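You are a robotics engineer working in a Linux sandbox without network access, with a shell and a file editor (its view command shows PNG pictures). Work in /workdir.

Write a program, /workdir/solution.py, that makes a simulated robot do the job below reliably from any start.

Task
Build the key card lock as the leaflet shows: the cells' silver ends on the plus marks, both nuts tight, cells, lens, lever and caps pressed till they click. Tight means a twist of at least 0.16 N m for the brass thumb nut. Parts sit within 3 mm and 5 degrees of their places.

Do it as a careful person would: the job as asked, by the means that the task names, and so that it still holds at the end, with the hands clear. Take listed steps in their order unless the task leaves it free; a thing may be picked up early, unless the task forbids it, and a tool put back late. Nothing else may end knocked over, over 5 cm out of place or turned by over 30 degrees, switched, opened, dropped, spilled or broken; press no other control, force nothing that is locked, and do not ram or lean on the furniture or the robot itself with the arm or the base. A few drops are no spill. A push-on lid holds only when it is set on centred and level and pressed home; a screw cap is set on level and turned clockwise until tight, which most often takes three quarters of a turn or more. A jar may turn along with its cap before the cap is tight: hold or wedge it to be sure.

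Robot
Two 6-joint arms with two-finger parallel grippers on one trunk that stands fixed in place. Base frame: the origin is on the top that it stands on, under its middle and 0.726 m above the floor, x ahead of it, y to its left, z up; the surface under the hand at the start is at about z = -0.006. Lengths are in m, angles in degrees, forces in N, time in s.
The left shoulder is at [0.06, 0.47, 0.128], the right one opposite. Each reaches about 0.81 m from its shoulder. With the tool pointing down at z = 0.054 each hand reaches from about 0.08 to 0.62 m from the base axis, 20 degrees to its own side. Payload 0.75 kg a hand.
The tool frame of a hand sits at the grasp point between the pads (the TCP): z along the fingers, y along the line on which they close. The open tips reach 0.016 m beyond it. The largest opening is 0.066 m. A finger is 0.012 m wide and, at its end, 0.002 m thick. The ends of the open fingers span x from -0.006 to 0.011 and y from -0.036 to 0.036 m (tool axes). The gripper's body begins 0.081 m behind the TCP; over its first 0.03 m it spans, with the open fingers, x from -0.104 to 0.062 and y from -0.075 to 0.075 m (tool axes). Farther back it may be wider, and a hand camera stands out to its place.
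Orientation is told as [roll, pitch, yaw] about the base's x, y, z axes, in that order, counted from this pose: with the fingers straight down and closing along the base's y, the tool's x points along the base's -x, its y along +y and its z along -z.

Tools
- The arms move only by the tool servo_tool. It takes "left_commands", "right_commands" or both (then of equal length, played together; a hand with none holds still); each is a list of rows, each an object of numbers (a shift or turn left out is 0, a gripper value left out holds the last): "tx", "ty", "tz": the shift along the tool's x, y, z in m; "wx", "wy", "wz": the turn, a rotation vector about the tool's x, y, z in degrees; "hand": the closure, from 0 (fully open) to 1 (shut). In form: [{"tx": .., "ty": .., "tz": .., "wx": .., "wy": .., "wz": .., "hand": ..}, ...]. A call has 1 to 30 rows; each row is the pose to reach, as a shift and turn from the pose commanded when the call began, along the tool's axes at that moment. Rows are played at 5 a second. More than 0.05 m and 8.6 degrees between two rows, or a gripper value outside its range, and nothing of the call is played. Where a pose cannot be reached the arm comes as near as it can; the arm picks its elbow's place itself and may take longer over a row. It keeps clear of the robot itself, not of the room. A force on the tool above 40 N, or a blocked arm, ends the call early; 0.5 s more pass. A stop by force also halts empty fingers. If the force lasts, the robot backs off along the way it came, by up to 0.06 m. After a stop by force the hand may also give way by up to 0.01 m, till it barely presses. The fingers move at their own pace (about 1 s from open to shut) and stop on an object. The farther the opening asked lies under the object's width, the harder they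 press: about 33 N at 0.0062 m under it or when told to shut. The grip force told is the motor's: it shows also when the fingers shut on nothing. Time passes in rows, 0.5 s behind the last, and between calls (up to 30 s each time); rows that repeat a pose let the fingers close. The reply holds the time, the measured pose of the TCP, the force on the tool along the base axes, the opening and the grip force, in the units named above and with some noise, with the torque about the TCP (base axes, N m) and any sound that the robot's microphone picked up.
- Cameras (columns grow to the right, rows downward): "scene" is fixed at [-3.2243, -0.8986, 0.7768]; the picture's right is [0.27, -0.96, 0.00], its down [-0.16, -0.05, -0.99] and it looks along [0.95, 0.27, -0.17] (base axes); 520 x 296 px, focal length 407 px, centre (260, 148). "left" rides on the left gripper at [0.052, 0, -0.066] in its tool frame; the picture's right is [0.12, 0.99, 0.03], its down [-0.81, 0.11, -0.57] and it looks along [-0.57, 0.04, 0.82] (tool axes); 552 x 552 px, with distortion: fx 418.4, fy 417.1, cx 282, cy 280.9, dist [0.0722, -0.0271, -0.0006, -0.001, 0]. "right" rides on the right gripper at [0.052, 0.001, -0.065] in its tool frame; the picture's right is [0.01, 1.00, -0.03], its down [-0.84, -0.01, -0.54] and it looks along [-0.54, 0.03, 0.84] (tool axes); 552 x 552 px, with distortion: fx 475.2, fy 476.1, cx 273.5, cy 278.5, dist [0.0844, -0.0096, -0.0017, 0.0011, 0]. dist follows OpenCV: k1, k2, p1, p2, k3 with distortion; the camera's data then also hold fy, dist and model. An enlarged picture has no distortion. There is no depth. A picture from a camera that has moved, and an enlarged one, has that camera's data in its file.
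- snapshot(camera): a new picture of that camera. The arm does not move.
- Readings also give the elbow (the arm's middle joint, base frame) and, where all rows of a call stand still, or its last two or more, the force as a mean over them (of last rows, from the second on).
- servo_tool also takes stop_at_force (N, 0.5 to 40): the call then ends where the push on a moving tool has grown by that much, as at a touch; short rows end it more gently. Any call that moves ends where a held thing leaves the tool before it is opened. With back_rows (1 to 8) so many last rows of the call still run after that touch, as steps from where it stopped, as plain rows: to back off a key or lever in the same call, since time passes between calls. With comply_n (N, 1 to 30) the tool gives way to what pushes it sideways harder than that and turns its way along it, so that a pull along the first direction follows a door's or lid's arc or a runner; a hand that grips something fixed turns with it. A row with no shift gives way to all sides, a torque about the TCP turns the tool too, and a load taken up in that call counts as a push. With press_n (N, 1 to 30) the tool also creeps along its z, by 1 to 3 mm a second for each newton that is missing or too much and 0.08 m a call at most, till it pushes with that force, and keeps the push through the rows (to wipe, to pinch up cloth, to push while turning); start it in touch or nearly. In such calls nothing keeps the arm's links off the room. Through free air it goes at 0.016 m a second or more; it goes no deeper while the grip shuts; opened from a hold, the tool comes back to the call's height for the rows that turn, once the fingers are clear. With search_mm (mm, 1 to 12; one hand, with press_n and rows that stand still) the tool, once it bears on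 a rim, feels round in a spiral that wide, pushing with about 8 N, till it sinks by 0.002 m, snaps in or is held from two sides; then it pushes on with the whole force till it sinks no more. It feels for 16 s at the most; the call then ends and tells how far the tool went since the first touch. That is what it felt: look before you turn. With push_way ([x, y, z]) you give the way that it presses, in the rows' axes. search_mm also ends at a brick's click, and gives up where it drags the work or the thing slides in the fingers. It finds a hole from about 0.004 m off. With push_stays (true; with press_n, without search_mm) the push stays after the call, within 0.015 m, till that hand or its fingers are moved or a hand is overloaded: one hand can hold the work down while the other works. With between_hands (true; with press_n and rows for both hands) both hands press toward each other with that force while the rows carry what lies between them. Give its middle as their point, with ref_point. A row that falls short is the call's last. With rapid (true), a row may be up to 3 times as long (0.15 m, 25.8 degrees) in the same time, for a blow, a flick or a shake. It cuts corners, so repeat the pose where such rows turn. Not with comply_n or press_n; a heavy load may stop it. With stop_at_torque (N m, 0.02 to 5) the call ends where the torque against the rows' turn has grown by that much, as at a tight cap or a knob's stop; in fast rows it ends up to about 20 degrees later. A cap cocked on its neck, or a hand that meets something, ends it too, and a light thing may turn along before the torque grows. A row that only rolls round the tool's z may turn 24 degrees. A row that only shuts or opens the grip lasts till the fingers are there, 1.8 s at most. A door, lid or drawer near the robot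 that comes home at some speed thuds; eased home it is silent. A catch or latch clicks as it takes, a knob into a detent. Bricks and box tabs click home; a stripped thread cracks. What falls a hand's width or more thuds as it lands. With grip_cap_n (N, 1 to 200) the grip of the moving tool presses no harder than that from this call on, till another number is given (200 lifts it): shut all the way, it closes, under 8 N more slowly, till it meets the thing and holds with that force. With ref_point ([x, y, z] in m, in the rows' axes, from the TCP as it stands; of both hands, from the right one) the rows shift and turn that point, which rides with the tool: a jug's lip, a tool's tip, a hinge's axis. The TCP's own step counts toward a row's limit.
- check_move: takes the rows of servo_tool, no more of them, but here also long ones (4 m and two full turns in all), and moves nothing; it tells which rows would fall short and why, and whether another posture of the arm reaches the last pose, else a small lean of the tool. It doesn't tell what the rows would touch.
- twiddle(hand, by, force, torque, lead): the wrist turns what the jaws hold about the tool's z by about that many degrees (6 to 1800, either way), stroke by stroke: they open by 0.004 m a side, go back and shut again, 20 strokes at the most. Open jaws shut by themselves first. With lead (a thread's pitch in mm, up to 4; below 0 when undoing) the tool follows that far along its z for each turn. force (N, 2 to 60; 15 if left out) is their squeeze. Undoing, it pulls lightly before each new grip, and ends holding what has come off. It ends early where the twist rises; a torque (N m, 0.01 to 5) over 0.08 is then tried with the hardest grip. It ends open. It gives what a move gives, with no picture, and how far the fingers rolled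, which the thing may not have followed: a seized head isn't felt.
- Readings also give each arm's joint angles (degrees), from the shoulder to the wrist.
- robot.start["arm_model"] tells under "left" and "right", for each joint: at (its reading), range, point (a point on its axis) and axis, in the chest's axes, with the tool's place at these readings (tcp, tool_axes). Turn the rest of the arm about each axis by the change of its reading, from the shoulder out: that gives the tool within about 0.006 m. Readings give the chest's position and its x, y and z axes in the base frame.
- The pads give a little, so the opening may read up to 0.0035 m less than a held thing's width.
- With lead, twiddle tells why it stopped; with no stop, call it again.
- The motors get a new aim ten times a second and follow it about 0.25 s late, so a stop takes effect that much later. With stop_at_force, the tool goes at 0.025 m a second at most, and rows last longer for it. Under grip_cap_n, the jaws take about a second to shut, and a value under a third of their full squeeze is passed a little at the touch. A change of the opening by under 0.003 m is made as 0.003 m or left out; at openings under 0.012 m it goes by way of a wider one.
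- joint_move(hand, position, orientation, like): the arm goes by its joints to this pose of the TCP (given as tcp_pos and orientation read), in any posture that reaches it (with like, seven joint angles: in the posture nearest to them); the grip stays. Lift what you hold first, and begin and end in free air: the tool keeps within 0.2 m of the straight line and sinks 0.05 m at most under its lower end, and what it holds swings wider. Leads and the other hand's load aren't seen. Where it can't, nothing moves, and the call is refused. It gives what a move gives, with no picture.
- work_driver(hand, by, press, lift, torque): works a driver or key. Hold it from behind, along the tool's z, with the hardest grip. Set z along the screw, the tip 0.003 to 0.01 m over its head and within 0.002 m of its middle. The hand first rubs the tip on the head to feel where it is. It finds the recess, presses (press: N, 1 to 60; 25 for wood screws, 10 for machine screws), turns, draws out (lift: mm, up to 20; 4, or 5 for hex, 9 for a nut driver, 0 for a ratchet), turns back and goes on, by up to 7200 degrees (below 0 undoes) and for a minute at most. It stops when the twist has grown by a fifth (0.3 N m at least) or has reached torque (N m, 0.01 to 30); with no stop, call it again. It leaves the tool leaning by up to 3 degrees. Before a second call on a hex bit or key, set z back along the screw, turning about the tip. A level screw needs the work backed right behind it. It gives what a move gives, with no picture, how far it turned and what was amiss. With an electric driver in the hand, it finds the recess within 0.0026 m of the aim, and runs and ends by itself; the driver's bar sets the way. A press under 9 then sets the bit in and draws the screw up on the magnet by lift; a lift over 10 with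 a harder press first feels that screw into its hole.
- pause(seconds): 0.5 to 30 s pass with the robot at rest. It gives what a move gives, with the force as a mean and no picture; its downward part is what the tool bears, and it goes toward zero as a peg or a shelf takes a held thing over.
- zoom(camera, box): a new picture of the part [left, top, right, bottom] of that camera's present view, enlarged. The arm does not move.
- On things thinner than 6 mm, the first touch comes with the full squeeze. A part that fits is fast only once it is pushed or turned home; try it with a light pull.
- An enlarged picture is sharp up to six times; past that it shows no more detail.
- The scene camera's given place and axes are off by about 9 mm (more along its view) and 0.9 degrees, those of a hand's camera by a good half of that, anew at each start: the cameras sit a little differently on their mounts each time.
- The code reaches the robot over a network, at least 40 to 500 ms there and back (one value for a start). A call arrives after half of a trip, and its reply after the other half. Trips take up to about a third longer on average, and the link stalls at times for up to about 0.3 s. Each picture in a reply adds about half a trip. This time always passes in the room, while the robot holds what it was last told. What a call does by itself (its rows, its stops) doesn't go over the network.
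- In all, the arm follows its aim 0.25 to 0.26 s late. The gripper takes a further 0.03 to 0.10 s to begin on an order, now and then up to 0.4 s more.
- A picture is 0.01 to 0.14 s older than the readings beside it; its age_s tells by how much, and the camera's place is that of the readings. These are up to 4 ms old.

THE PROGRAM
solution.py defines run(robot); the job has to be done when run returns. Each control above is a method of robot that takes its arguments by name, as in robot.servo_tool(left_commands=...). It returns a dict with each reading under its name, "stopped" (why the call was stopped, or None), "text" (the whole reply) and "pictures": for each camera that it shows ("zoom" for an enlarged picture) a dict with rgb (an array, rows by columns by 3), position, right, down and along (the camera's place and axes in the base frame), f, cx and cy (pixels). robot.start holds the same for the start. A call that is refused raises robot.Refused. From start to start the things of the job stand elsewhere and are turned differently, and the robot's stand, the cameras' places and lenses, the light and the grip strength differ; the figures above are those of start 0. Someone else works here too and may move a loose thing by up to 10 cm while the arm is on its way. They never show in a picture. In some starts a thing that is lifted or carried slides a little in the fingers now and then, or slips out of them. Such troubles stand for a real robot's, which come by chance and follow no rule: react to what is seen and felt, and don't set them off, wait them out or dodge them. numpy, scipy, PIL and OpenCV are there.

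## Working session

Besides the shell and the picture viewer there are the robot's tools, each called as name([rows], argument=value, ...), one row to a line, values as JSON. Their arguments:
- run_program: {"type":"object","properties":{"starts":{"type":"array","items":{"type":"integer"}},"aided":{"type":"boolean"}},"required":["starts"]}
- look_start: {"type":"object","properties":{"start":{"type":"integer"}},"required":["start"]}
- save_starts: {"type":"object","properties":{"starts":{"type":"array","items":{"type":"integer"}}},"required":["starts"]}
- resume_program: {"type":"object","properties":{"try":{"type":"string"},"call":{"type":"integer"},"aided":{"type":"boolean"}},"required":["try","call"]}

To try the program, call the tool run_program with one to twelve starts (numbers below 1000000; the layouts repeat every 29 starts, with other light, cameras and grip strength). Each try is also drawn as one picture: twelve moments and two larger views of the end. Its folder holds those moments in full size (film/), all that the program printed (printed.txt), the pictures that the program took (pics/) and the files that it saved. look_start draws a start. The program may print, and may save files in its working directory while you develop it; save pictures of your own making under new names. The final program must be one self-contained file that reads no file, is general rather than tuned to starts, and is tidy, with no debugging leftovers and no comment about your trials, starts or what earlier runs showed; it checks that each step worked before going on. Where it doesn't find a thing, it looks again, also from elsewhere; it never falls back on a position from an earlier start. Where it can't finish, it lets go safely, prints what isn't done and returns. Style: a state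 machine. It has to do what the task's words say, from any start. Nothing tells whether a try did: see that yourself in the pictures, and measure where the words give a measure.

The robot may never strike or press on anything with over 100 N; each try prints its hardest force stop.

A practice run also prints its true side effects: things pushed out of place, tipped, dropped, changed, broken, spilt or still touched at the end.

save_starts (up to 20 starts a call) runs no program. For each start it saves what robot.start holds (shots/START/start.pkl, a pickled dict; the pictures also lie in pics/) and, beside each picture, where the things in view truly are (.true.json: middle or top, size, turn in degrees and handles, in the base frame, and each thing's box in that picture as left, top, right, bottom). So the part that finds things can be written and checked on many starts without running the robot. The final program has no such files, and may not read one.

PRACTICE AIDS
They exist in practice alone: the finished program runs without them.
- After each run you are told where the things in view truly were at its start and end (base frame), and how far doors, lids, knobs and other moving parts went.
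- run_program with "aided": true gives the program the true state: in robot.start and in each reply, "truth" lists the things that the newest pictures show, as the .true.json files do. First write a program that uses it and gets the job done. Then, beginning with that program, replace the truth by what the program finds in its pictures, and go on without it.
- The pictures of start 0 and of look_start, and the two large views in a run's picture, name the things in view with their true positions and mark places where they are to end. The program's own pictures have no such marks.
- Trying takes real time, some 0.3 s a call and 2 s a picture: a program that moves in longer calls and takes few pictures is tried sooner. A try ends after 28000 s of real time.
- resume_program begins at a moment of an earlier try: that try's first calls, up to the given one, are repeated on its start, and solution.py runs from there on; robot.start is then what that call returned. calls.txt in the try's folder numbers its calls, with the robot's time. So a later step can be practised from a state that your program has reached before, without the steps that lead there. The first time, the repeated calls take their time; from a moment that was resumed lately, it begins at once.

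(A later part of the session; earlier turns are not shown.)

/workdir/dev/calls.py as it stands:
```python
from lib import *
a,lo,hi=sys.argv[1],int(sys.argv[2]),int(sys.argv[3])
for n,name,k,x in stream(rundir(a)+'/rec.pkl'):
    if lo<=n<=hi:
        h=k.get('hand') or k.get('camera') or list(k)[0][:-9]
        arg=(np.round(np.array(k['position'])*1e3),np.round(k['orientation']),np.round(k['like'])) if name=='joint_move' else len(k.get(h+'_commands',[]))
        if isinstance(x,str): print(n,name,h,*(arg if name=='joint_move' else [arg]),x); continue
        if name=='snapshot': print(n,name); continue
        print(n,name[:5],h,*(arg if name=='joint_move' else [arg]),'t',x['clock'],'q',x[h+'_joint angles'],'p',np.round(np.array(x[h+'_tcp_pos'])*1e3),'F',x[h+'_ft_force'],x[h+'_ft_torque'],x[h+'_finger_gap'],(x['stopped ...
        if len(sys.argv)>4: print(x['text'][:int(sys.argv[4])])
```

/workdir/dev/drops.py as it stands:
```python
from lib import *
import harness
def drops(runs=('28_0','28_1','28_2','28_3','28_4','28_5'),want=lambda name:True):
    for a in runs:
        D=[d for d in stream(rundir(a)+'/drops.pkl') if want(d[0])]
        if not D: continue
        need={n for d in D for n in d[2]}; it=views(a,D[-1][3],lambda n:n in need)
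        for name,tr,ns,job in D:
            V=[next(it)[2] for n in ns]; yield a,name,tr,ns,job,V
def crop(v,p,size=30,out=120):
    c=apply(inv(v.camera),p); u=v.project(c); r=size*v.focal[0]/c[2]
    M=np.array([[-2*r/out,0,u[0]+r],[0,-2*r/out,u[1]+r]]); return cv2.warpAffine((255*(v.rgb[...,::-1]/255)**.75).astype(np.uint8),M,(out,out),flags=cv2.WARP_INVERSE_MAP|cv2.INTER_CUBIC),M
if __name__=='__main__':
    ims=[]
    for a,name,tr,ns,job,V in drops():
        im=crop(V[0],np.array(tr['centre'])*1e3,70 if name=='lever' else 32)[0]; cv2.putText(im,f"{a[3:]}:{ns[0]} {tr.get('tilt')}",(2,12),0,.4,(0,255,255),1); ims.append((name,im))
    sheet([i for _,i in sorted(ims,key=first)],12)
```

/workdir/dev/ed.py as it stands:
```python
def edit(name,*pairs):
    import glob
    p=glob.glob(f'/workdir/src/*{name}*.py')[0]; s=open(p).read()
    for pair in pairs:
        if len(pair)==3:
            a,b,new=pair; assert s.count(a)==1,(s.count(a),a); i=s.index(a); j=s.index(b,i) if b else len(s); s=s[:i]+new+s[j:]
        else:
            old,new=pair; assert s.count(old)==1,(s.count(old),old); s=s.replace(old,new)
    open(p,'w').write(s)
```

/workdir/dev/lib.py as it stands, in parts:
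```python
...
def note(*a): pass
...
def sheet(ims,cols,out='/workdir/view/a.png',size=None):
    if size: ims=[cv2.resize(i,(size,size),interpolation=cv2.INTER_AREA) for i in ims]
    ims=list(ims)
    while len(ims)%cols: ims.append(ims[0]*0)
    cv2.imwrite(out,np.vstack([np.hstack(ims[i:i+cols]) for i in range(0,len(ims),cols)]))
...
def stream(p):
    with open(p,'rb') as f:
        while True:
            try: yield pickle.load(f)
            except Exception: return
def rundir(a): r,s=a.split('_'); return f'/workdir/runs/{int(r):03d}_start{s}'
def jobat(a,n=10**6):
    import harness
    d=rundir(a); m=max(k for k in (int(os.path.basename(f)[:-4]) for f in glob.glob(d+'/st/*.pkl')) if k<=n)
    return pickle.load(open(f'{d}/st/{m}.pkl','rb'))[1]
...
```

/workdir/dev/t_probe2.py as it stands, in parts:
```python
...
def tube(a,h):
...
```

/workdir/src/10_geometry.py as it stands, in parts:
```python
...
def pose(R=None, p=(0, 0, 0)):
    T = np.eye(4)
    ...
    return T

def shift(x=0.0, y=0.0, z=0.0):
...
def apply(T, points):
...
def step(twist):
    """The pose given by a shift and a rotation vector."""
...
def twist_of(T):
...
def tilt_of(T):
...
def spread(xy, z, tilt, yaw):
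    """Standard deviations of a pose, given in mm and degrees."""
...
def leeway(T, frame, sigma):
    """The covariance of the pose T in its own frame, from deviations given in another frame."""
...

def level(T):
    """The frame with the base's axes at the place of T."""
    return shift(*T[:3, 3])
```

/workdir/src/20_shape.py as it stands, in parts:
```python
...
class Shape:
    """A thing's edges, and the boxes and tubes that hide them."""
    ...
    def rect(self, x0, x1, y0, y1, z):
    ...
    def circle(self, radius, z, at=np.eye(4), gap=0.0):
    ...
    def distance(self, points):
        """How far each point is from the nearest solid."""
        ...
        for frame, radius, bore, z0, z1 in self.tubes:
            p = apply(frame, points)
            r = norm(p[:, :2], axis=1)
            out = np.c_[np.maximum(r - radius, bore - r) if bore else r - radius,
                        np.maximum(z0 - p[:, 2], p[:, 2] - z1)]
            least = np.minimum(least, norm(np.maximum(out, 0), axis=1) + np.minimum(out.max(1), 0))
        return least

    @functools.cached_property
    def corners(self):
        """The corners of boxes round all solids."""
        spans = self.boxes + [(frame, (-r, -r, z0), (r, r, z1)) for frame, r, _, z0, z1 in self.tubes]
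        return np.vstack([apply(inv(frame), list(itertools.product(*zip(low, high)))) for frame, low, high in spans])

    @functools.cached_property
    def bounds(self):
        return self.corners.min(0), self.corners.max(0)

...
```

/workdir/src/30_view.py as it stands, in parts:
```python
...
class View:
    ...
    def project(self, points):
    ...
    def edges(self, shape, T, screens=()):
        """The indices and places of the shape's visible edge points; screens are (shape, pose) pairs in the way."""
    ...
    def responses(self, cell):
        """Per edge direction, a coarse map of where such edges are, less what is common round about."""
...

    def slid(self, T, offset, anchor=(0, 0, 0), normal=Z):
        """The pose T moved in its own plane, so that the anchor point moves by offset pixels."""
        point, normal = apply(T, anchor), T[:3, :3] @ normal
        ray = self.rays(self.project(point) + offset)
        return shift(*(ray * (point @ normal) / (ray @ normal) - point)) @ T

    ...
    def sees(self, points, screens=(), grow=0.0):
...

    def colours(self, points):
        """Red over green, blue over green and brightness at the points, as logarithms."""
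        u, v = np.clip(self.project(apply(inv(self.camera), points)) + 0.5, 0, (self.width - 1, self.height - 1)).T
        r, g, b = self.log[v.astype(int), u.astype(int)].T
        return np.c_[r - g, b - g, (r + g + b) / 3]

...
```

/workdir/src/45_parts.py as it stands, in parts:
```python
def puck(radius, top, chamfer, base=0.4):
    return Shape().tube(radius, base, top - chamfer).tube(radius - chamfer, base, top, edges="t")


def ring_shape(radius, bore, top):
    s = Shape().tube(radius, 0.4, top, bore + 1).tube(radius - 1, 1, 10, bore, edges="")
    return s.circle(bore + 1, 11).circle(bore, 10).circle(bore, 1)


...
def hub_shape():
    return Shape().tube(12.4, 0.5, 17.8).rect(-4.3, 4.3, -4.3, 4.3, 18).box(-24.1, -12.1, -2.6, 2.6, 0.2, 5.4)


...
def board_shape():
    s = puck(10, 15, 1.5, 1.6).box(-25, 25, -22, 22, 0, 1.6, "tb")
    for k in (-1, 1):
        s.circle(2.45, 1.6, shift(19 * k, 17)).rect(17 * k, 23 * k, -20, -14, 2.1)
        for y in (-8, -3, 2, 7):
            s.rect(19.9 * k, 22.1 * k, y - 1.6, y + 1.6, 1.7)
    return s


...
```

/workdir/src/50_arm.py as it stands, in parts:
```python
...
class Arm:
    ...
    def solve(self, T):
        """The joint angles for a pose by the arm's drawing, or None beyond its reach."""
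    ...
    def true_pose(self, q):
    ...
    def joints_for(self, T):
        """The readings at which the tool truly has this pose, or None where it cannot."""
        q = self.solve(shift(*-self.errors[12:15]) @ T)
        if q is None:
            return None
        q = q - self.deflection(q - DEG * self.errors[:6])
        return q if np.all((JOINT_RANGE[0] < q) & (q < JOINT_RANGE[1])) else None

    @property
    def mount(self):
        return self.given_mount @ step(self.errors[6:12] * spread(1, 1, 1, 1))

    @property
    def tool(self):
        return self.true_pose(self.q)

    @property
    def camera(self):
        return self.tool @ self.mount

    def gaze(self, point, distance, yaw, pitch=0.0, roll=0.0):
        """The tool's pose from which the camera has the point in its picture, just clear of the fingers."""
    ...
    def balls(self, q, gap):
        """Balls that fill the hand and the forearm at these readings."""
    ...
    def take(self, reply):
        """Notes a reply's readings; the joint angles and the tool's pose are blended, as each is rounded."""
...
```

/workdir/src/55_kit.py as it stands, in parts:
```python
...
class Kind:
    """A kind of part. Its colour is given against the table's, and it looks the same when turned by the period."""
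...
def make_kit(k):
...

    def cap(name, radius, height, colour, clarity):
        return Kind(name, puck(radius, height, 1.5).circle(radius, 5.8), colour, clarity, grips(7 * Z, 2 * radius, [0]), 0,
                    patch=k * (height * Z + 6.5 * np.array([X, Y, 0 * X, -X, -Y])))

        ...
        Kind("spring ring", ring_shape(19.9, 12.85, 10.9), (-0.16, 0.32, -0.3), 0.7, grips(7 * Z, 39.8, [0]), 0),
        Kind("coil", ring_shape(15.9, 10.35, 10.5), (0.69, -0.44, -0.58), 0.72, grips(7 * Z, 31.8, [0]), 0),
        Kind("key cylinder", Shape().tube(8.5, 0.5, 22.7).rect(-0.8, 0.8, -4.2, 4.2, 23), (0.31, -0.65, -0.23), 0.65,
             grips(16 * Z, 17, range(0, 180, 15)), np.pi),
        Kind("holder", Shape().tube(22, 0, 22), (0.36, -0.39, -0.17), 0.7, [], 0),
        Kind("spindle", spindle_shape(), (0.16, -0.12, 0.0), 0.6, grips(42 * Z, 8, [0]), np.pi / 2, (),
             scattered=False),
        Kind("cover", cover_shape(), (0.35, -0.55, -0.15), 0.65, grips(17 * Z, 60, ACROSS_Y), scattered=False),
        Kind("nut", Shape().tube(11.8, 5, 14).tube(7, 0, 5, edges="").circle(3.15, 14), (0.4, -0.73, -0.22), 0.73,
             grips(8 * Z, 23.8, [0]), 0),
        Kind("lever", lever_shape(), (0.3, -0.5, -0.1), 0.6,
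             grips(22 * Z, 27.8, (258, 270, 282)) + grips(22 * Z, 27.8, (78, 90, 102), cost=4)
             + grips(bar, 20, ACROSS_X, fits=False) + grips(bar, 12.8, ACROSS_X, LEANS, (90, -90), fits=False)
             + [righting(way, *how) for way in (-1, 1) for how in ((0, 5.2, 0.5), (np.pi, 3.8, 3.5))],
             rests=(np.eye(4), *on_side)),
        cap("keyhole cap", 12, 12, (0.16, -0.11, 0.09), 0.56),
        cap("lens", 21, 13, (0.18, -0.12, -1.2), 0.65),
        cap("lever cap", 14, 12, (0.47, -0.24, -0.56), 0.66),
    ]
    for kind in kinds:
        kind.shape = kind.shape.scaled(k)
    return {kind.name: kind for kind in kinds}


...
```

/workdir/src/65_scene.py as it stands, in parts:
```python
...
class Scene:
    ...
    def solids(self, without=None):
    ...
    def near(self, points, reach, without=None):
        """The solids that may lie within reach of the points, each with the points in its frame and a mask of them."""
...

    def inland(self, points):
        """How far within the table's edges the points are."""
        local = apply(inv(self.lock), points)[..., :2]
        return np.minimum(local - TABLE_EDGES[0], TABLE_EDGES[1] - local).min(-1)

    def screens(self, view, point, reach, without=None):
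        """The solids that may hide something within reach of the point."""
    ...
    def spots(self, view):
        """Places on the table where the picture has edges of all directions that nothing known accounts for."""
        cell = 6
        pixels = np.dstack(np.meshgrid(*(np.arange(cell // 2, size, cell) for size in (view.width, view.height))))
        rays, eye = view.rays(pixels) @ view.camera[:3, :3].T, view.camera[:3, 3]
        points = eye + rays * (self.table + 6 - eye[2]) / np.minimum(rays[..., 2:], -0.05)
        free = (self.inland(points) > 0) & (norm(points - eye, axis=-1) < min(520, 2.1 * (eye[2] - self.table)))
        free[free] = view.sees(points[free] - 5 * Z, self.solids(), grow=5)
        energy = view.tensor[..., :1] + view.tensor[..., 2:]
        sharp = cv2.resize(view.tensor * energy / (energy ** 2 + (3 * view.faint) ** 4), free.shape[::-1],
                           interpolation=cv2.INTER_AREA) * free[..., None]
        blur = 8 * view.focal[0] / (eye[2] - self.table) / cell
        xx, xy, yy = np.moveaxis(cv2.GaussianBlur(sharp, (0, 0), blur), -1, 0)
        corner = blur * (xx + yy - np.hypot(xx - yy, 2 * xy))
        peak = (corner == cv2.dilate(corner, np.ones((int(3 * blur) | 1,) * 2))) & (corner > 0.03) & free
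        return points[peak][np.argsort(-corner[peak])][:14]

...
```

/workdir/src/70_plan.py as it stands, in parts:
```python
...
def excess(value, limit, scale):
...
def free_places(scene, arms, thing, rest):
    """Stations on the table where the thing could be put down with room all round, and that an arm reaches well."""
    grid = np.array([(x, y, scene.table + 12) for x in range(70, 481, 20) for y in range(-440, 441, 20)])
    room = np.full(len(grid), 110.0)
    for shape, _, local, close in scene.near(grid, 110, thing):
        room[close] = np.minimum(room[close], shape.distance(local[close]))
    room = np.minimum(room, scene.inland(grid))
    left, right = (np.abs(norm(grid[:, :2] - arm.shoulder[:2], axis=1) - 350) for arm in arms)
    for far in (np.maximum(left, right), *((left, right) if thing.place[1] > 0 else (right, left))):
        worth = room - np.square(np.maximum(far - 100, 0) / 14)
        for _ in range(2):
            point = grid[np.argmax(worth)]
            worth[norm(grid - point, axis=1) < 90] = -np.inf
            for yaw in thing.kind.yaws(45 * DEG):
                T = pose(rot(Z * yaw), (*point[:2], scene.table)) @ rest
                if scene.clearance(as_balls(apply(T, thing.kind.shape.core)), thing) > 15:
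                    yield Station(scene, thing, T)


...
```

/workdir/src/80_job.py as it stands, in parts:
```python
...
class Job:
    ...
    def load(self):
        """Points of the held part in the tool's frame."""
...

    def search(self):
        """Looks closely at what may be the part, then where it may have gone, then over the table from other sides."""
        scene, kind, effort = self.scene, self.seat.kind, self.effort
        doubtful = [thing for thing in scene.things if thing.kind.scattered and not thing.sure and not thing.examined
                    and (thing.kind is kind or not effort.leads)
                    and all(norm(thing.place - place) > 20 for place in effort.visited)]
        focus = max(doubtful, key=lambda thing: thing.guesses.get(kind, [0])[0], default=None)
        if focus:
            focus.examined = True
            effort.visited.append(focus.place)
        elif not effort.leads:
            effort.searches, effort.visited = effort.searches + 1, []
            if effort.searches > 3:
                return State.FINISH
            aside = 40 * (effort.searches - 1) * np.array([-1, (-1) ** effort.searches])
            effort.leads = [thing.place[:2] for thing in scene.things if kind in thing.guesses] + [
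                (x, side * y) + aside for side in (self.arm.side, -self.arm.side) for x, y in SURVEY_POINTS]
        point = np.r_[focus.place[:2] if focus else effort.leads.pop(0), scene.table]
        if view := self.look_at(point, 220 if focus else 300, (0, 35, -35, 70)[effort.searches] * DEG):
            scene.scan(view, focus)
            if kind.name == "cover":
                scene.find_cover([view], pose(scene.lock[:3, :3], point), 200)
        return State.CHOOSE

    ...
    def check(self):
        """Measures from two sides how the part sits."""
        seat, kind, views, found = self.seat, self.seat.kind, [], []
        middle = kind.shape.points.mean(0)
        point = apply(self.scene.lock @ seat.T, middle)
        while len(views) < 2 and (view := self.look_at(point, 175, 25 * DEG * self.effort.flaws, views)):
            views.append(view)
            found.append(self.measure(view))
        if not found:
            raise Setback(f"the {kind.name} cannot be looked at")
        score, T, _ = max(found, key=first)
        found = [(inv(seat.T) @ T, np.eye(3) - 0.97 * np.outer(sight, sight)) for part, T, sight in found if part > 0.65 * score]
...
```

View /workdir/view/a.png

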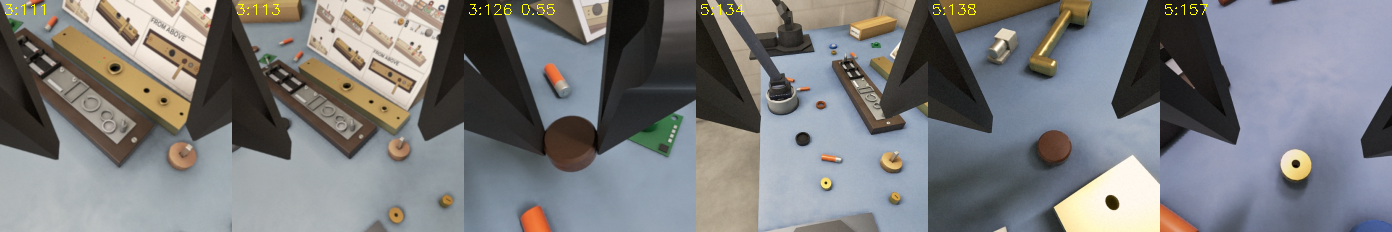

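```bash
cd /workdir/dev; python - <<'E'
from lib import *
for a in ('28_3','28_5','28_1'):
    print(a,[(n,len(x.get('truth',[1]*99))) for n,name,k,x in stream(rundir(a)+'/rec.pkl') if name=='snapshot' and 85<n<175])
for n,name,k,x in stream(rundir('28_3')+'/rec.pkl'):
    if n in(109,111): print({k:v for k,v in x.items() if k in('text','truth','heard')})
E
grep -B8 "FAIL keyhole" ../runs/028_start2/log.txt; sed -i "s/        if name=='snapshot': print/        if name in('snapshot','pause'): print/" calls.py;  python calls.py 28_2 96 102 | cut -c1-190; for a in 28_4 28_5; do python calls.py $a 100 400 | grep -B1 "no way" | cut -c1-100; done
```

```text
28_3 [(87, 16), (89, 16), (91, 16), (93, 16), (95, 16), (98, 16), (101, 16), (105, 16), (111, 0), (113, 0), (119, 0), (122, 0), (126, 0), (131, 0), (133, 0), (138, 0), (141, 0), (148, 0), (154, 0), (156, 0), (164, 0), (167, 0), (171, 0)]
28_5 [(86, 16), (88, 16), (90, 16), (92, 16), (94, 16), (96, 16), (99, 16), (103, 16), (108, 16), (110, 16), (112, 16), (114, 16), (116, 16), (120, 16), (123, 16), (127, 16), (132, 0), (134, 0), (138, 0), (141, 0), (145, 0), (150, 0), (152, 0), (157, 0), (160, 0), (164, 0), (170, 0), (173, 0)]
28_1 [(87, 16), (89, 16), (91, 16), (93, 16), (95, 16), (97, 16), (100, 16), (104, 16), (110, 16), (112, 16), (114, 16), (116, 16), (118, 16), (121, 16), (124, 16), (128, 16), (134, 16), (136, 16), (138, 16), (140, 16), (142, 16), (144, 16), (147, 16), (151, 16), (156, 16), (158, 16), (164, 16), (167, 16), (171, 16)]
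{'text': 'clock: 184.6\nleft_tcp_pos: [0.2443, 0.4453, 0.2295]\nleft_orientation: [0.7, 1.7, -0.1]\nleft_ft_force: [-0.8, 0.3, -0.9]\nleft_mean force: [-1.36, -0.07, -0.93]\nleft_ft_torque: [0.03, 0.08, 0.0]\nleft_finger_gap: 0.0661\nleft_gripper_force: 0.1\nleft_joint angles: [8.1, -31.7, 0.0, 118.9, -0.4, 94.6, 8.0]\nleft_elbow: [-0.046, 0.4849, 0.4149]\nright_tcp_pos: [0.2156, -0.1852, 0.1]\nright_orientation: [1.3, -3.9, 26.5]\nright_ft_force: [-0.7, -0.5, 1.0]\nright_mean force: [-0.67, -1.06, 0.25]\nright_ft_torque: [0.05, -0.02, -0.01]\nright_finger_gap: 0.0661\nright_gripper_force: 0.1\nright_joint angles: [62.1, -3.4, 0.0, 119.5, -1.4, 60.1, 36.2]\nright_elbow: [0.079, -0.433, 0.431]\nchest position: [-0.0, 0.0001, 0.1281]\nchest axes: [[1.0, 0.0, 0.0], [0.0, 1.0, 0.0], [0.0, 0.0, 1.0]]\nhead pan, tilt: [-11.2, 67.0]', 'truth': []}
{'text': 'taken', 'truth': []}
   off 0.79 2.09
  glided [-0.47 -0.5 0.37]
  landed [-0.47 -0.5 0.37]
  gripped 22.60 23.91 [-0.86 -0.22 -0.48 0.14 0.04 -0.18] [-0.4 -0.1 2.9]
  # 103
  held 0.58 22.60 [-0.88 0.04 0.03 -0.03 0.11 -0.18]
   route 0 1.49
   off 20.39 23.62
FAIL keyhole cap Setback("something is in the left arm's way")
96 snapshot
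97 servo left 3 t 132.7 q [-9.1, -2.7, 0.0, 125.3, 3.6, 54.9, 67.0] p [365. 508.  70.] F [0.9, -0.9, 1.2] [0.03, 0.01, -0.01] 0.038  
98 servo left 4 t 134.0 q [-8.9, 1.1, 0.0, 128.0, 3.4, 48.3, 67.2] p [365. 509.  38.] F [-0.1, 0.0, 1.6] [-0.01, 0.06, 0.0] 0.038  
99 snapshot
100 servo left 6 t 135.9 q [-8.7, 4.1, 0.0, 129.4, 3.4, 43.9, 67.3] p [365. 509.  17.] F [0.4, 1.5, 1.4] [-0.02, 0.06, -0.01] 0.038  
101 servo left 3 t 137.2 q [-8.7, 4.3, 0.0, 129.4, 3.4, 43.8, 67.3] p [365. 508.  16.] F [-0.4, -0.1, 2.9] [-0.03, 0.04, 0.0] 0.0226  
102 servo left 6 t 139.0 q [-8.7, -2.2, 0.0, 125.8, 3.6, 53.8, 66.9] p [365. 506.  64.] F [0.0, -0.9, -3.2] [0.02, -0.08, -0.04] 0.0226  
210 snapshot
211 joint_move right [ 220. -391.  128.] [  -3.  -47. -115.] [ 42.  -0.   0. 123. -14. 102. 161.] it
--
248 snapshot
249 joint_move left [228. 253.  97.] [ -8. -62.  74.] [ 76.  21.   0. 110. -35. 102. 155.] it found 
--
307 snapshot
308 joint_move left [198. 168. 143.] [-146.  -84.   -6.] [  33.   28.    0.  115.   70.  110. -142.]
164 snapshot
165 joint_move left [244. 322. 134.] [ -2. -63.  23.] [ 85. -12.   0. 146. -60.  82. 137.] it found 
```

```bash
cd /workdir/dev; python calls.py 28_2 103 108 | cut -c1-190; python - <<'E'
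from drops import *
job=next(stream(rundir('28_2')+'/drops.pkl'))[3]; arm=job.arms[0]; sc=job.scene
for n,name,k,x in stream(rundir('28_2')+'/rec.pkl'):
    if n==104:
        arm.take(x); b=arm.balls(arm.q,22)
        for s,T in sc.solids():
            d=s.distance(apply(inv(T),b[:,:3]))-b[:,3]
            if d.min()<60: print(T[:3,3],d.min(),np.argmin(d)-len(d))
        print(arm.tool[:3,3],sc.lock[:3,3],apply(inv(sc.lock),arm.tool[:3,3]))
E
```

```text
103 snapshot
104 joint left [239. 223.  97.] [-5.  3. 33.] [ 52.  -7.   0. 125.   4.  58.  82.] t 141.1 q [49.4, -5.3, 0.0, 125.0, 1.4, 57.3, 81.8] p [254. 238.  84.] F [20.6, 9.2, -7.0] [0.05, -0.3, -0.
105 servo left 3 t 142.8 q [51.6, -5.6, 0.0, 125.0, 4.4, 57.6, 82.1] p [238. 225.  86.] F [0.4, -1.0, -1.0] [-0.02, -0.01, 0.02] 0.0661  
106 servo left 5 t 144.3 q [51.6, -9.0, 0.0, 120.1, 4.4, 66.0, 82.1] p [237. 224. 127.] F [0.4, -1.1, -2.4] [-0.04, -0.07, 0.04] 0.0661  
107 joint left [256. 429. 239.] [-4. -4.  1.] [  8. -33.   0. 118.   4.  91.  10.] t 146.7 q [8.5, -31.9, 0.0, 118.8, 3.6, 90.4, 9.6] p [257. 428. 231.] F [1.1, 0.2, -1.8] [-0.03, -0.08, 0.0
108 joint right [148. -37.  73.] [-4. -2. 77.] [81. 20.  0. 93. -5. 65.  6.] t 148.8 q [80.3, 20.0, 0.0, 94.2, -4.8, 64.9, 5.4] p [148. -43.  67.] F [-0.5, -2.7, -0.4] [-0.08, 0.04, 0.01] 0.
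[266.02  92.74  31.3 ] -1.361065830582028 -286
[254.65 249.15  83.15] [266.02  92.74  31.3 ] [-156.25   13.31   51.85]
```

```bash
cd /workdir/dev; cat ../runs/023_*/log.txt | grep "   off" | awk '{print $2}' | python -c "
import sys,numpy as np; a=np.array([float(l) for l in sys.stdin]); print(len(a),np.percentile(a,[50,75,90,97,99,100]))"; python - <<'E'
from lib import *
R=[]
for a in ('23_101','23_102','23_103','23_104'):
    job=jobat(a)
    for n,name,k,x in stream(rundir(a)+'/rec.pkl'):
        if isinstance(x,str) or name=='snapshot': continue
        if name=='joint_move':
            arm=job.arms[k['hand']=='right']; q0=arm.q; aim=np.delete(k['like'],2)*DEG*(-arm.side,1,1,-arm.side,1,-arm.side); arm.take(x); q=aim+arm.lag(aim,(aim+arm.lag(aim,0)-q0)/(0.2*DEG))
            R.append((int(a[3:]),n,x['clock']-t,(arm.tool-arm.true_pose(q))[2,3],*((q-q0)/DEG)[:5],*((arm.q-q)/DEG)[:3],q[1]/DEG))
        for b in job.arms: b.take(x)
        t=x['clock']if 1 else 0
    t=0
E
```

```text
1021 [0.84  1.1   1.42  2.24  4.142 7.32 ]Traceback (most recent call last):
  File "<stdin>", line 9, in <module>
NameError: name 't' is not defined
```

```bash
cd /workdir/dev; python - <<'E'
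from drops import *
ims=[]
for a,name,tr,ns,job,V in drops(('28_0','28_2','28_4')):
    if (a[3:],ns[0]) in {('4',115),('0',138),('0',162),('0',190),('0',239),('0',213),('0',340),('2',184),('0',238)}:
        for v in V[1:]: ims.append(crop(v,np.array(tr['centre'])*1e3,26 if name in('lens','motor') else 19,165)[0])
sheet(ims,9)
E
```

```text
(no output)
```

View /workdir/view/a.png

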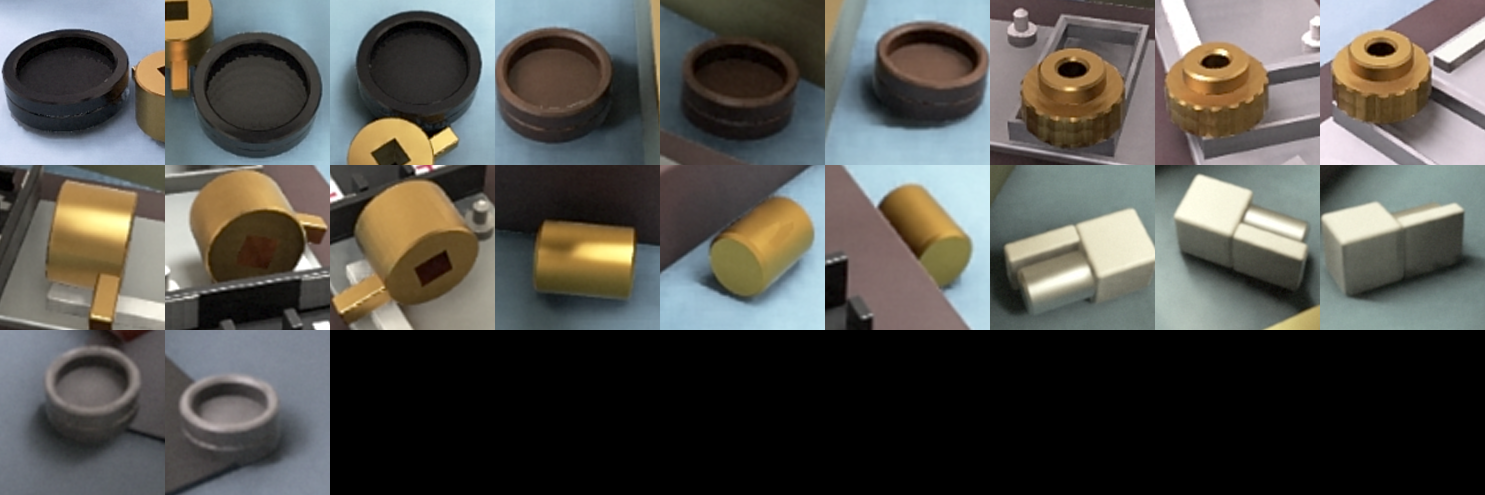

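```bash
cd /workdir/dev; grep -h -B0 -A0 '"tilt"' -r ../shots --include=*.true.json | wc -l; python - <<'E'
import glob,json,collections
C=collections.Counter()
for f in glob.glob('/workdir/shots/*/pics/*.true.json'):
    d=json.load(open(f)); d=d if isinstance(d,list) else d.get('things',d)
    for t in d: C[t['name'],t.get('tilt')]+=1
print(sorted(C.items(),key=str))
from ed import edit
edit('45_parts',('''def ring_shape(''','''def cap_shape(radius, bore, top):
    s = Shape().tube(radius, 0.4, top - 1.5, bore + 0.5).tube(radius - 1.5, 5.8, top, edges="t")
    return s.circle(radius, 5.8).circle(bore + 0.5, 0).circle(bore, 5.8)


def nut_shape():
    return Shape().tube(11.8, 5, 14).tube(7, 0.4, 5).circle(3.15, 14).circle(3.15, 0.4)


def ring_shape('''),
('''def puck(radius, top, chamfer, base=0.4):
    return Shape().tube(radius, base, top - chamfer).tube(radius - chamfer, base, top, edges="t")


''',''),
('s = puck(10, 15, 1.5, 1.6).box(','s = Shape().tube(10, 1.6, 13.5).tube(8.5, 1.6, 15, edges="t").box('),
('''    return Shape().tube(12.4, 0.5, 17.8).rect(-4.3, 4.3, -4.3, 4.3, 18).box(-24.1, -12.1, -2.6, 2.6, 0.2, 5.4)
''','''    s = Shape().tube(12.4, 0.5, 17.8).box(-24.1, -12.1, -2.6, 2.6, 0.2, 5.4)
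    return s.rect(-4.3, 4.3, -4.3, 4.3, 18).rect(-4.3, 4.3, -4.3, 4.3, 0.3)
'''))
edit('55_kit',('''    def cap(name, radius, height, colour, clarity):
        return Kind(name, puck(radius, height, 1.5).circle(radius, 5.8), colour,''','''    def cap(name, radius, bore, height, colour, clarity):
        return Kind(name, cap_shape(radius, bore, height), colour,'''),
('Shape().tube(11.8, 5, 14).tube(7, 0, 5, edges="").circle(3.15, 14)','nut_shape()'),
('"keyhole cap", 12, 12,','"keyhole cap", 12, 9, 12,'),('cap("lens", 21, 13,','cap("lens", 21, 16, 13,'),('"lever cap", 14, 12,','"lever cap", 14, 11.1, 12,'))
edit('20_shape',('''    @functools.cached_property
    def core(self):''','''    @property
    def middle(self):
        return self.points.mean(0)

    @functools.cached_property
    def core(self):'''))
edit('10_geometry',('''def level(T):''','''def attitudes(count):
    """Rotations spread evenly over all there are, and those that lay an axis upright."""
    s = np.arange(count) + 0.5
    a, b, small, large = TURN * s / 2 ** 0.5, TURN * s / 1.533751, np.sqrt(s / count), np.sqrt(1 - s / count)
    even = Rotation.from_quat(np.c_[small * np.sin(a), small * np.cos(a), large * np.sin(b), large * np.cos(b)])
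    return [*even.as_matrix(), *(rot(Z * yaw * DEG) @ rot(face * np.pi / 2)
                                 for yaw in range(0, 360, 10) for face in (0 * X, X, -X, Y, -Y, 2 * X))]


def lattice(centre, reach, pitch):
    """The points of a grid that reaches so far from the centre along each axis."""
    return centre + np.stack(np.meshgrid(*(np.arange(-r, r + 0.1, pitch) for r in reach)), -1).reshape(-1, 3)


def level(T):'''))
edit('30_view',('''    def search(self''','''    def slid(self''','''    def matches(self, shape, poses, span, cell, screens=(), most=160):
        """Per pose, a map of how well the shape matches when it is slid over the picture by up to span cells."""
        maps = np.pad(self.responses(cell), ((0, 0), (span, span + 1), (span, span + 1)))
        windows = np.lib.stride_tricks.sliding_window_view(maps, (2 * span + 1,) * 2, (1, 2))
        for T in poses:
            index, points = self.edges(shape, T, screens)
            if len(index) < 12:
                yield 0 * windows[0, 0, 0]
                continue
            some = np.linspace(0, len(index) - 1, min(most, len(index))).astype(int)
            pixels, normals = self.normals(T, points[some], shape.tangents[index[some]])
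            direction = np.round(np.arctan2(normals[:, 1], normals[:, 0]) / np.pi * self.DIRECTIONS).astype(int)
            u, v = ((pixels + 0.5) // cell).astype(int).T
            yield windows[direction % self.DIRECTIONS, v, u].mean(0) * len(index) ** 0.25

    def search(self, shape, poses, reach, cell=4, keep=3, screens=(), most=160):
        """Slides the shape over the picture from each pose; returns the best (score, pose, pixel shift) triples."""
        span, found = int(reach / cell) + 1, []
        for T, score in zip(poses, self.matches(shape, poses, span, cell, screens, most)):
            rows, columns = np.nonzero((score == cv2.dilate(score, np.ones((3, 3)))) & (score != 0))
            for k in np.argsort(-score[rows, columns])[:keep]:
                found.append((float(score[rows[k], columns[k]]), T, cell * (np.array([columns[k], rows[k]]) - span)))
        return sorted(found, key=first, reverse=True)[:keep]

    def corners(self, free, blur):
        """A map, as coarse as the mask free, of where edges of all directions lie within blur of its cells."""
        energy = self.tensor[..., :1] + self.tensor[..., 2:]
        sharp = cv2.resize(self.tensor * energy / (energy ** 2 + (3 * self.faint) ** 4), free.shape[::-1],
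                           interpolation=cv2.INTER_AREA) * free[..., None]
        xx, xy, yy = np.moveaxis(cv2.GaussianBlur(sharp, (0, 0), blur), -1, 0)
        return blur * (xx + yy - np.hypot(xx - yy, 2 * xy))

'''),
('''    def colours(self, points):
        """Red over green, blue over green and brightness at the points, as logarithms."""
        u, v = np.clip(self.project(apply(inv(self.camera), points)) + 0.5, 0, (self.width - 1, self.height - 1)).T
        r, g, b = self.log[v.astype(int), u.astype(int)].T
''','''    def pixels(self, points):
        return self.project(apply(inv(self.camera), points))

    def sample(self, image, points):
        """The values at the points of an image that covers the picture."""
        size = np.array(image.shape[1::-1])
        u, v = np.clip((self.pixels(points) + 0.5) * size / (self.width, self.height), 0, size - 1).astype(int).T
        return image[v, u]

    def colours(self, points):
        """Red over green, blue over green and brightness at the points, as logarithms."""
        r, g, b = self.sample(self.log, points).T
'''),('shape.points.mean(0)','shape.middle'))
edit('65_scene',('''        energy = view.tensor''','''        peak = (corner''','''        blur = 8 * view.focal[0] / (eye[2] - self.table) / cell
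        corner = view.corners(free, blur)
'''),
('''    def inland(self, points):''','''    def room(self, points, reach, without=None):
        """How far each point is from the nearest solid, up to the reach."""
        room = np.full(len(points), float(reach))
        for shape, _, local, close in self.near(points, reach, without):
            room[close] = np.minimum(room[close], shape.distance(local[close]))
        return room

    def inland(self, points):'''))
edit('70_plan',('''    room = np.full(len(grid), 110.0)''','''    left, right = (''','''    room = np.minimum(scene.room(grid, 110, thing), scene.inland(grid))
'''))
open('/workdir/src/67_stray.py','w').write('''class Hunt:
    """The search, in pictures from several sides, for a part that may lie anyhow and on anything near a point."""

    def __init__(self, scene, views, kind, point):
        self.scene, self.views, self.kind, self.point = scene, views, kind, point
        self.size = norm(kind.shape.points - kind.shape.middle, axis=1).max()
        self.screens = [found[:2] for found in scene.near(point[None], 200)]

    def height(self, points):
        """How far the points are from anything that could bear them."""
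        return np.minimum(self.scene.room(points, 30), points[:, 2] - self.scene.table)

    def unexplained(self, view):
        """A map of the corners in a picture that no known edges account for."""
        free = 1 - view.blocked[1::3, 1::3]
        for shape, T in view.local(self.screens):
            for pixel in view.project(apply(T, view.edges(shape, T)[1])):
                cv2.circle(free, (pixel // 3).astype(int).tolist(), 1, 0, -1)
        return view.corners(free, 2.5 * view.focal[0] / norm(self.point - view.camera[:3, 3]))

    def places(self):
        """The likeliest places for the part's middle."""
        scene = self.scene
        points = lattice((*self.point[:2], scene.table + 50), (120, 120, 44), 4)
        points = points[(np.abs(self.height(points) - 9) < 6) & (scene.inland(points) > 0)]
        seen = np.array([view.sees(points, self.screens) for view in self.views])
        plain = [view.sees(points, scene.fixtures + scene.cartons) for view in self.views]
        found = np.sqrt([np.abs(view.sample(self.unexplained(view), points)) for view in self.views])
        worth = (found * seen).sum(0) / np.maximum(seen.sum(0), 2.5)
        for _ in range(5):
            point = points[np.argmax(worth)]
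            note("   place", point, worth.max())
            yield point
            worth[norm(points - point, axis=1) < 25] = 0

    def guesses(self, place):
        """Rough poses near a place, each with how well it matches all pictures together."""
        shape, cell = self.kind.shape, 4 if self.size < 40 else 12
        points = lattice(place, np.full(3, 8 + 0.6 * self.size), 0.4 * cell)
        height = self.height(points)
        points = points[(height > 2) & (height < self.size + 2)]
        turns = attitudes(max(300, int(2400 * self.kind.period / TURN)))
        poses = np.array([pose(R, place - R @ shape.middle) for R in turns])
        seen = np.array([view.sees(points + 3 * Z, self.screens) for view in self.views])
        shares, slides, maps = seen / np.maximum(seen.sum(0), 2.5), [], []
        for view in self.views:
            slide = np.round((view.pixels(points) - view.pixels(place)) / cell).astype(int).clip(-30, 30)
            span = np.abs(slide).max()
            slides.append((slide + span) @ (1, 2 * span + 1))
            maps.append(view.matches(shape, inv(view.camera) @ poses, span, cell, most=80))
        for T, *matches in zip(poses, *maps):
            total = sum(share * match.take(slide) for share, match, slide in zip(shares, matches, slides))
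            yield total.max(), shift(*points[np.argmax(total)] - place) @ T

    def refine(self, T, rounds):
        """Fits a pose to all pictures together; returns its merit and the pose."""
        shape, kind = self.kind.shape, self.kind
        for slack in rounds:
            covariance = leeway(T, T @ shift(*shape.middle), slack * spread(1, 1, 3, 3))
            stiffness, reach = np.linalg.inv(covariance), slack * (2.5 + self.size / 15)
            fits = [view.fit(shape, inv(view.camera) @ T, covariance, reach, view.local(
                self.scene.screens(view, apply(T, shape.middle), self.size))) for view in self.views]
            pulls = [(fit.information + stiffness) @ twist_of(inv(T) @ view.camera @ fit.T)
                     for view, fit in zip(self.views, fits)]
            T = T @ step(np.linalg.solve(stiffness + sum(fit.information for fit in fits), sum(pulls)))
        counts = np.array([fit.count for fit in fits])
        score = counts @ [fit.score for fit in fits] / (counts.sum() + 0.15 * len(shape.points))
        sunk = -np.percentile(self.height(apply(T, shape.points)), 1)
        return score - 0.02 * excess(abs(sunk), 2, 1), T

    def best(self):
        """The merit and pose of what looks most like the part."""
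        found = []
        for place in self.places():
            guesses = sorted(self.guesses(place), key=first, reverse=True)[:16]
            found += [self.refine(T, (3, 1)) for _, T in guesses]
        found = [self.refine(T, (2, 1, 0.3)) for _, T in sorted(found, key=first)[-6:]]
        middle, T = self.kind.shape.middle, max(found, key=first)[1]
        return max(found, key=first)


''')
E
cat > t_hunt.py <<'E'
from drops import *
import lib
cv2.setNumThreads(1); names=sys.argv[2:]; ims=[]; rng=np.random.default_rng(0)
for a,name,tr,ns,job,V in drops(sys.argv[1].split(','),want=lambda n:not names or n in names):
    rekit=__import__('patches').rekit; rekit(job); sc=job.scene; c=np.array(tr['centre'])*1e3; kind=sc.kit[name]
    sc.things=[t for t in sc.things if not t.perched]; P=[]; lib.note=lambda *x:P.append(x)
    t=time.time(); m,T=Hunt(sc,V,kind,c+(*rng.normal(0,20,2),0)).best(); lo,hi=kind.shape.bounds
    print(a,ns[0],name,'m %.2f'%m,'err',(apply(T,(lo+hi)/2)-c).round(),'tilt',round(tilt_of(T)/DEG),tr['tilt'],'places',[(round(norm(x[1]-c)),round(float(x[2]),2)) for x in P if 'place' in x[0]][:3],*[x[1:] for x in P if 'place' not in x[0]],'%.0fs'%(time.time()-t),flush=True)
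E
(python t_hunt.py 28_0,28_4 > /tmp/h1.txt 2>&1 & python t_hunt.py 28_1,28_2,28_5 > /tmp/h2.txt 2>&1; wait); cat /tmp/h1.txt /tmp/h2.txt
```

```text
239
[(('brass thumb nut', 0), 174), (('card lock leaflet', 0), 30), (('carton of blank cards', 0), 12), (('carton of spare cells', 0), 21), (('circuit board', 0), 105), (('door lever', 0), 6), (('door lever', 90), 87), (('key cylinder', 0), 72), (('keyhole cap', 0), 93), (('lever cap', 0), 18), (('lever hub', 0), 99), (('lock cover', 0), 120), (('lock motor', 0), 108), (('orange lock cell', 0), 399), (('reader coil', 0), 99), (('reader lens', 0), 105), (('spring ring', 0), 102), (('square spindle', 0), 54), (('wooden spindle holder', 0), 15)]
28_0 114 keyhole cap m 0.63 err [-6. -1.  2.] tilt 6 6 places [(26, 0.91), (15, 0.89), (65, 0.88)] 10s
28_0 138 lens m 0.61 err [-4. -2.  0.] tilt 180 180 places [(10, 1.26), (16, 1.18), (25, 1.07)] 12s
28_0 162 lever cap m 0.62 err [-6. -1.  2.] tilt 178 180 places [(12, 1.28), (85, 1.05), (91, 0.91)] 9s
28_0 190 nut m 0.50 err [-5. -1.  2.] tilt 176 180 places [(156, 1.06), (6, 1.02), (131, 0.87)] 9s
28_0 213 hub m 0.64 err [-6. -1.  2.] tilt 90 90 places [(7, 1.13), (115, 1.07), (50, 1.01)] 24s
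28_0 236 motor m 0.61 err [-5. -2.  1.] tilt 180 180 places [(23, 1.23), (78, 1.23), (104, 1.15)] 28s
28_0 267 board m 0.68 err [ -7.  -4. -10.] tilt 165 15 places [(80, 1.29), (29, 1.05), (19, 1.04)] 40s
28_0 291 spring ring m 0.67 err [-6.  0.  2.] tilt 1 0 places [(14, 1.32), (82, 1.08), (93, 1.08)] 11s
28_0 316 coil m 0.54 err [-6. -1.  1.] tilt 7 172 places [(10, 1.4), (30, 1.12), (88, 1.07)] 11s
28_0 340 key cylinder m 0.60 err [-5. -2.  0.] tilt 88 90 places [(5, 1.29), (71, 0.9), (21, 0.83)] 12s
28_0 364 nut m 0.51 err [-32.  -6.   2.] tilt 179 98 places [(37, 1.41), (16, 1.36), (95, 1.23)] 9s
28_0 389 spindle m 0.43 err [19. 88. -6.] tilt 86 82 places [(75, 1.36), (99, 1.29), (52, 1.14)] 12s
28_0 416 lever m 0.50 err [-3. -1. -0.] tilt 90 90 places [(35, 1.3), (124, 1.14), (130, 1.08)] 61s
28_4 115 keyhole cap m 0.52 err [-6. -0.  0.] tilt 179 180 places [(9, 1.34), (29, 0.95), (102, 0.94)] 6s
28_4 140 lens m 0.15 err [-51. -40.  78.] tilt 44 180 places [(120, 0.28), (95, 0.24), (128, 0.24)] 3s
28_4 166 lever cap m 0.59 err [-6. -1.  0.] tilt 179 180 places [(4, 1.27), (22, 0.98), (89, 0.86)] 9s
28_4 197 nut m 0.59 err [-6. -0.  1.] tilt 179 180 places [(3, 1.5), (116, 0.79), (49, 0.75)] 6s
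28_4 230 motor m 0.53 err [-3. -1.  1.] tilt 179 180 places [(22, 1.05), (20, 1.02), (95, 0.99)] 27s
28_4 268 coil m 0.65 err [-5. -0. -1.] tilt 0 0 places [(7, 1.4), (139, 1.02), (24, 0.99)] 6s
28_4 291 key cylinder m 0.65 err [-6. -0. -0.] tilt 179 0 places [(4, 1.24), (124, 1.19), (106, 1.12)] 7s
28_4 327 spindle m 0.62 err [-6.  0.  1.] tilt 90 90 places [(62, 0.96), (82, 0.94), (31, 0.92)] 11s
28_1 112 keyhole cap m 0.54 err [ 2. -1.  1.] tilt 155 153 places [(8, 0.91), (18, 0.83), (35, 0.72)] 11s
28_1 136 lens m 0.43 err [ 1. -1.  1.] tilt 64 118 places [(71, 1.0), (51, 0.9), (20, 0.85)] 13s
28_1 178 nut m 0.54 err [1. 1. 2.] tilt 48 48 places [(4, 1.3), (89, 1.15), (22, 0.99)] 8s
28_1 202 hub m 0.39 err [40. 88. -7.] tilt 3 13 places [(95, 1.3), (141, 1.15), (168, 1.11)] 23s
28_1 228 board m 0.46 err [ 1. -0.  2.] tilt 1 0 places [(87, 1.19), (32, 1.05), (26, 0.93)] 41s
28_1 251 spring ring m 0.63 err [-1. -0.  2.] tilt 1 180 places [(63, 1.36), (23, 1.2), (13, 1.15)] 12s
28_1 275 coil m 0.61 err [2. 1. 3.] tilt 1 0 places [(13, 1.28), (16, 1.07), (165, 1.0)] 8s
28_1 301 key cylinder m 0.50 err [2. 1. 1.] tilt 91 90 places [(13, 1.54), (35, 1.4), (14, 1.12)] 10s
28_1 334 spindle m 0.67 err [-0.  0.  0.] tilt 93 94 places [(69, 1.37), (40, 1.32), (49, 1.16)] 14s
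28_2 124 lens m 0.43 err [-4.  5.  1.] tilt 166 166 places [(45, 0.85), (52, 0.84), (85, 0.79)] 14s
28_2 147 lever cap m 0.46 err [-5.  5.  1.] tilt 155 155 places [(14, 0.77), (71, 0.72), (81, 0.68)] 10s
28_2 184 motor m 0.50 err [-5.  4. -0.] tilt 90 90 places [(22, 1.2), (80, 1.05), (19, 1.01)] 31s
28_2 208 board m 0.62 err [ -5.   0. -11.] tilt 163 17 places [(28, 0.92), (31, 0.91), (28, 0.79)] 44s
28_2 233 spring ring m 0.55 err [-5.  4.  1.] tilt 177 0 places [(24, 1.13), (15, 1.07), (150, 0.94)] 11s
28_2 256 coil m 0.61 err [-4.  4.  2.] tilt 9 8 places [(18, 0.99), (130, 0.96), (85, 0.91)] 11s
28_2 279 key cylinder m 0.54 err [-4.  5.  1.] tilt 88 90 places [(132, 1.1), (53, 0.98), (13, 0.96)] 14s
28_2 304 nut m 0.59 err [-7.  3.  3.] tilt 1 0 places [(5, 1.3), (27, 0.92), (30, 0.64)] 6s
28_2 328 spindle m 0.31 err [ -9. 115.   1.] tilt 92 90 places [(126, 1.24), (104, 1.11), (87, 1.1)] 13s
28_2 351 lever m 0.29 err [ 84. -41. -16.] tilt 102 100 places [(76, 1.02), (63, 0.97), (123, 0.96)] 58s
28_5 110 keyhole cap m 0.30 err [121. 100.  37.] tilt 90 0 places [(146, 0.98), (62, 0.86), (104, 0.86)] 5s
```

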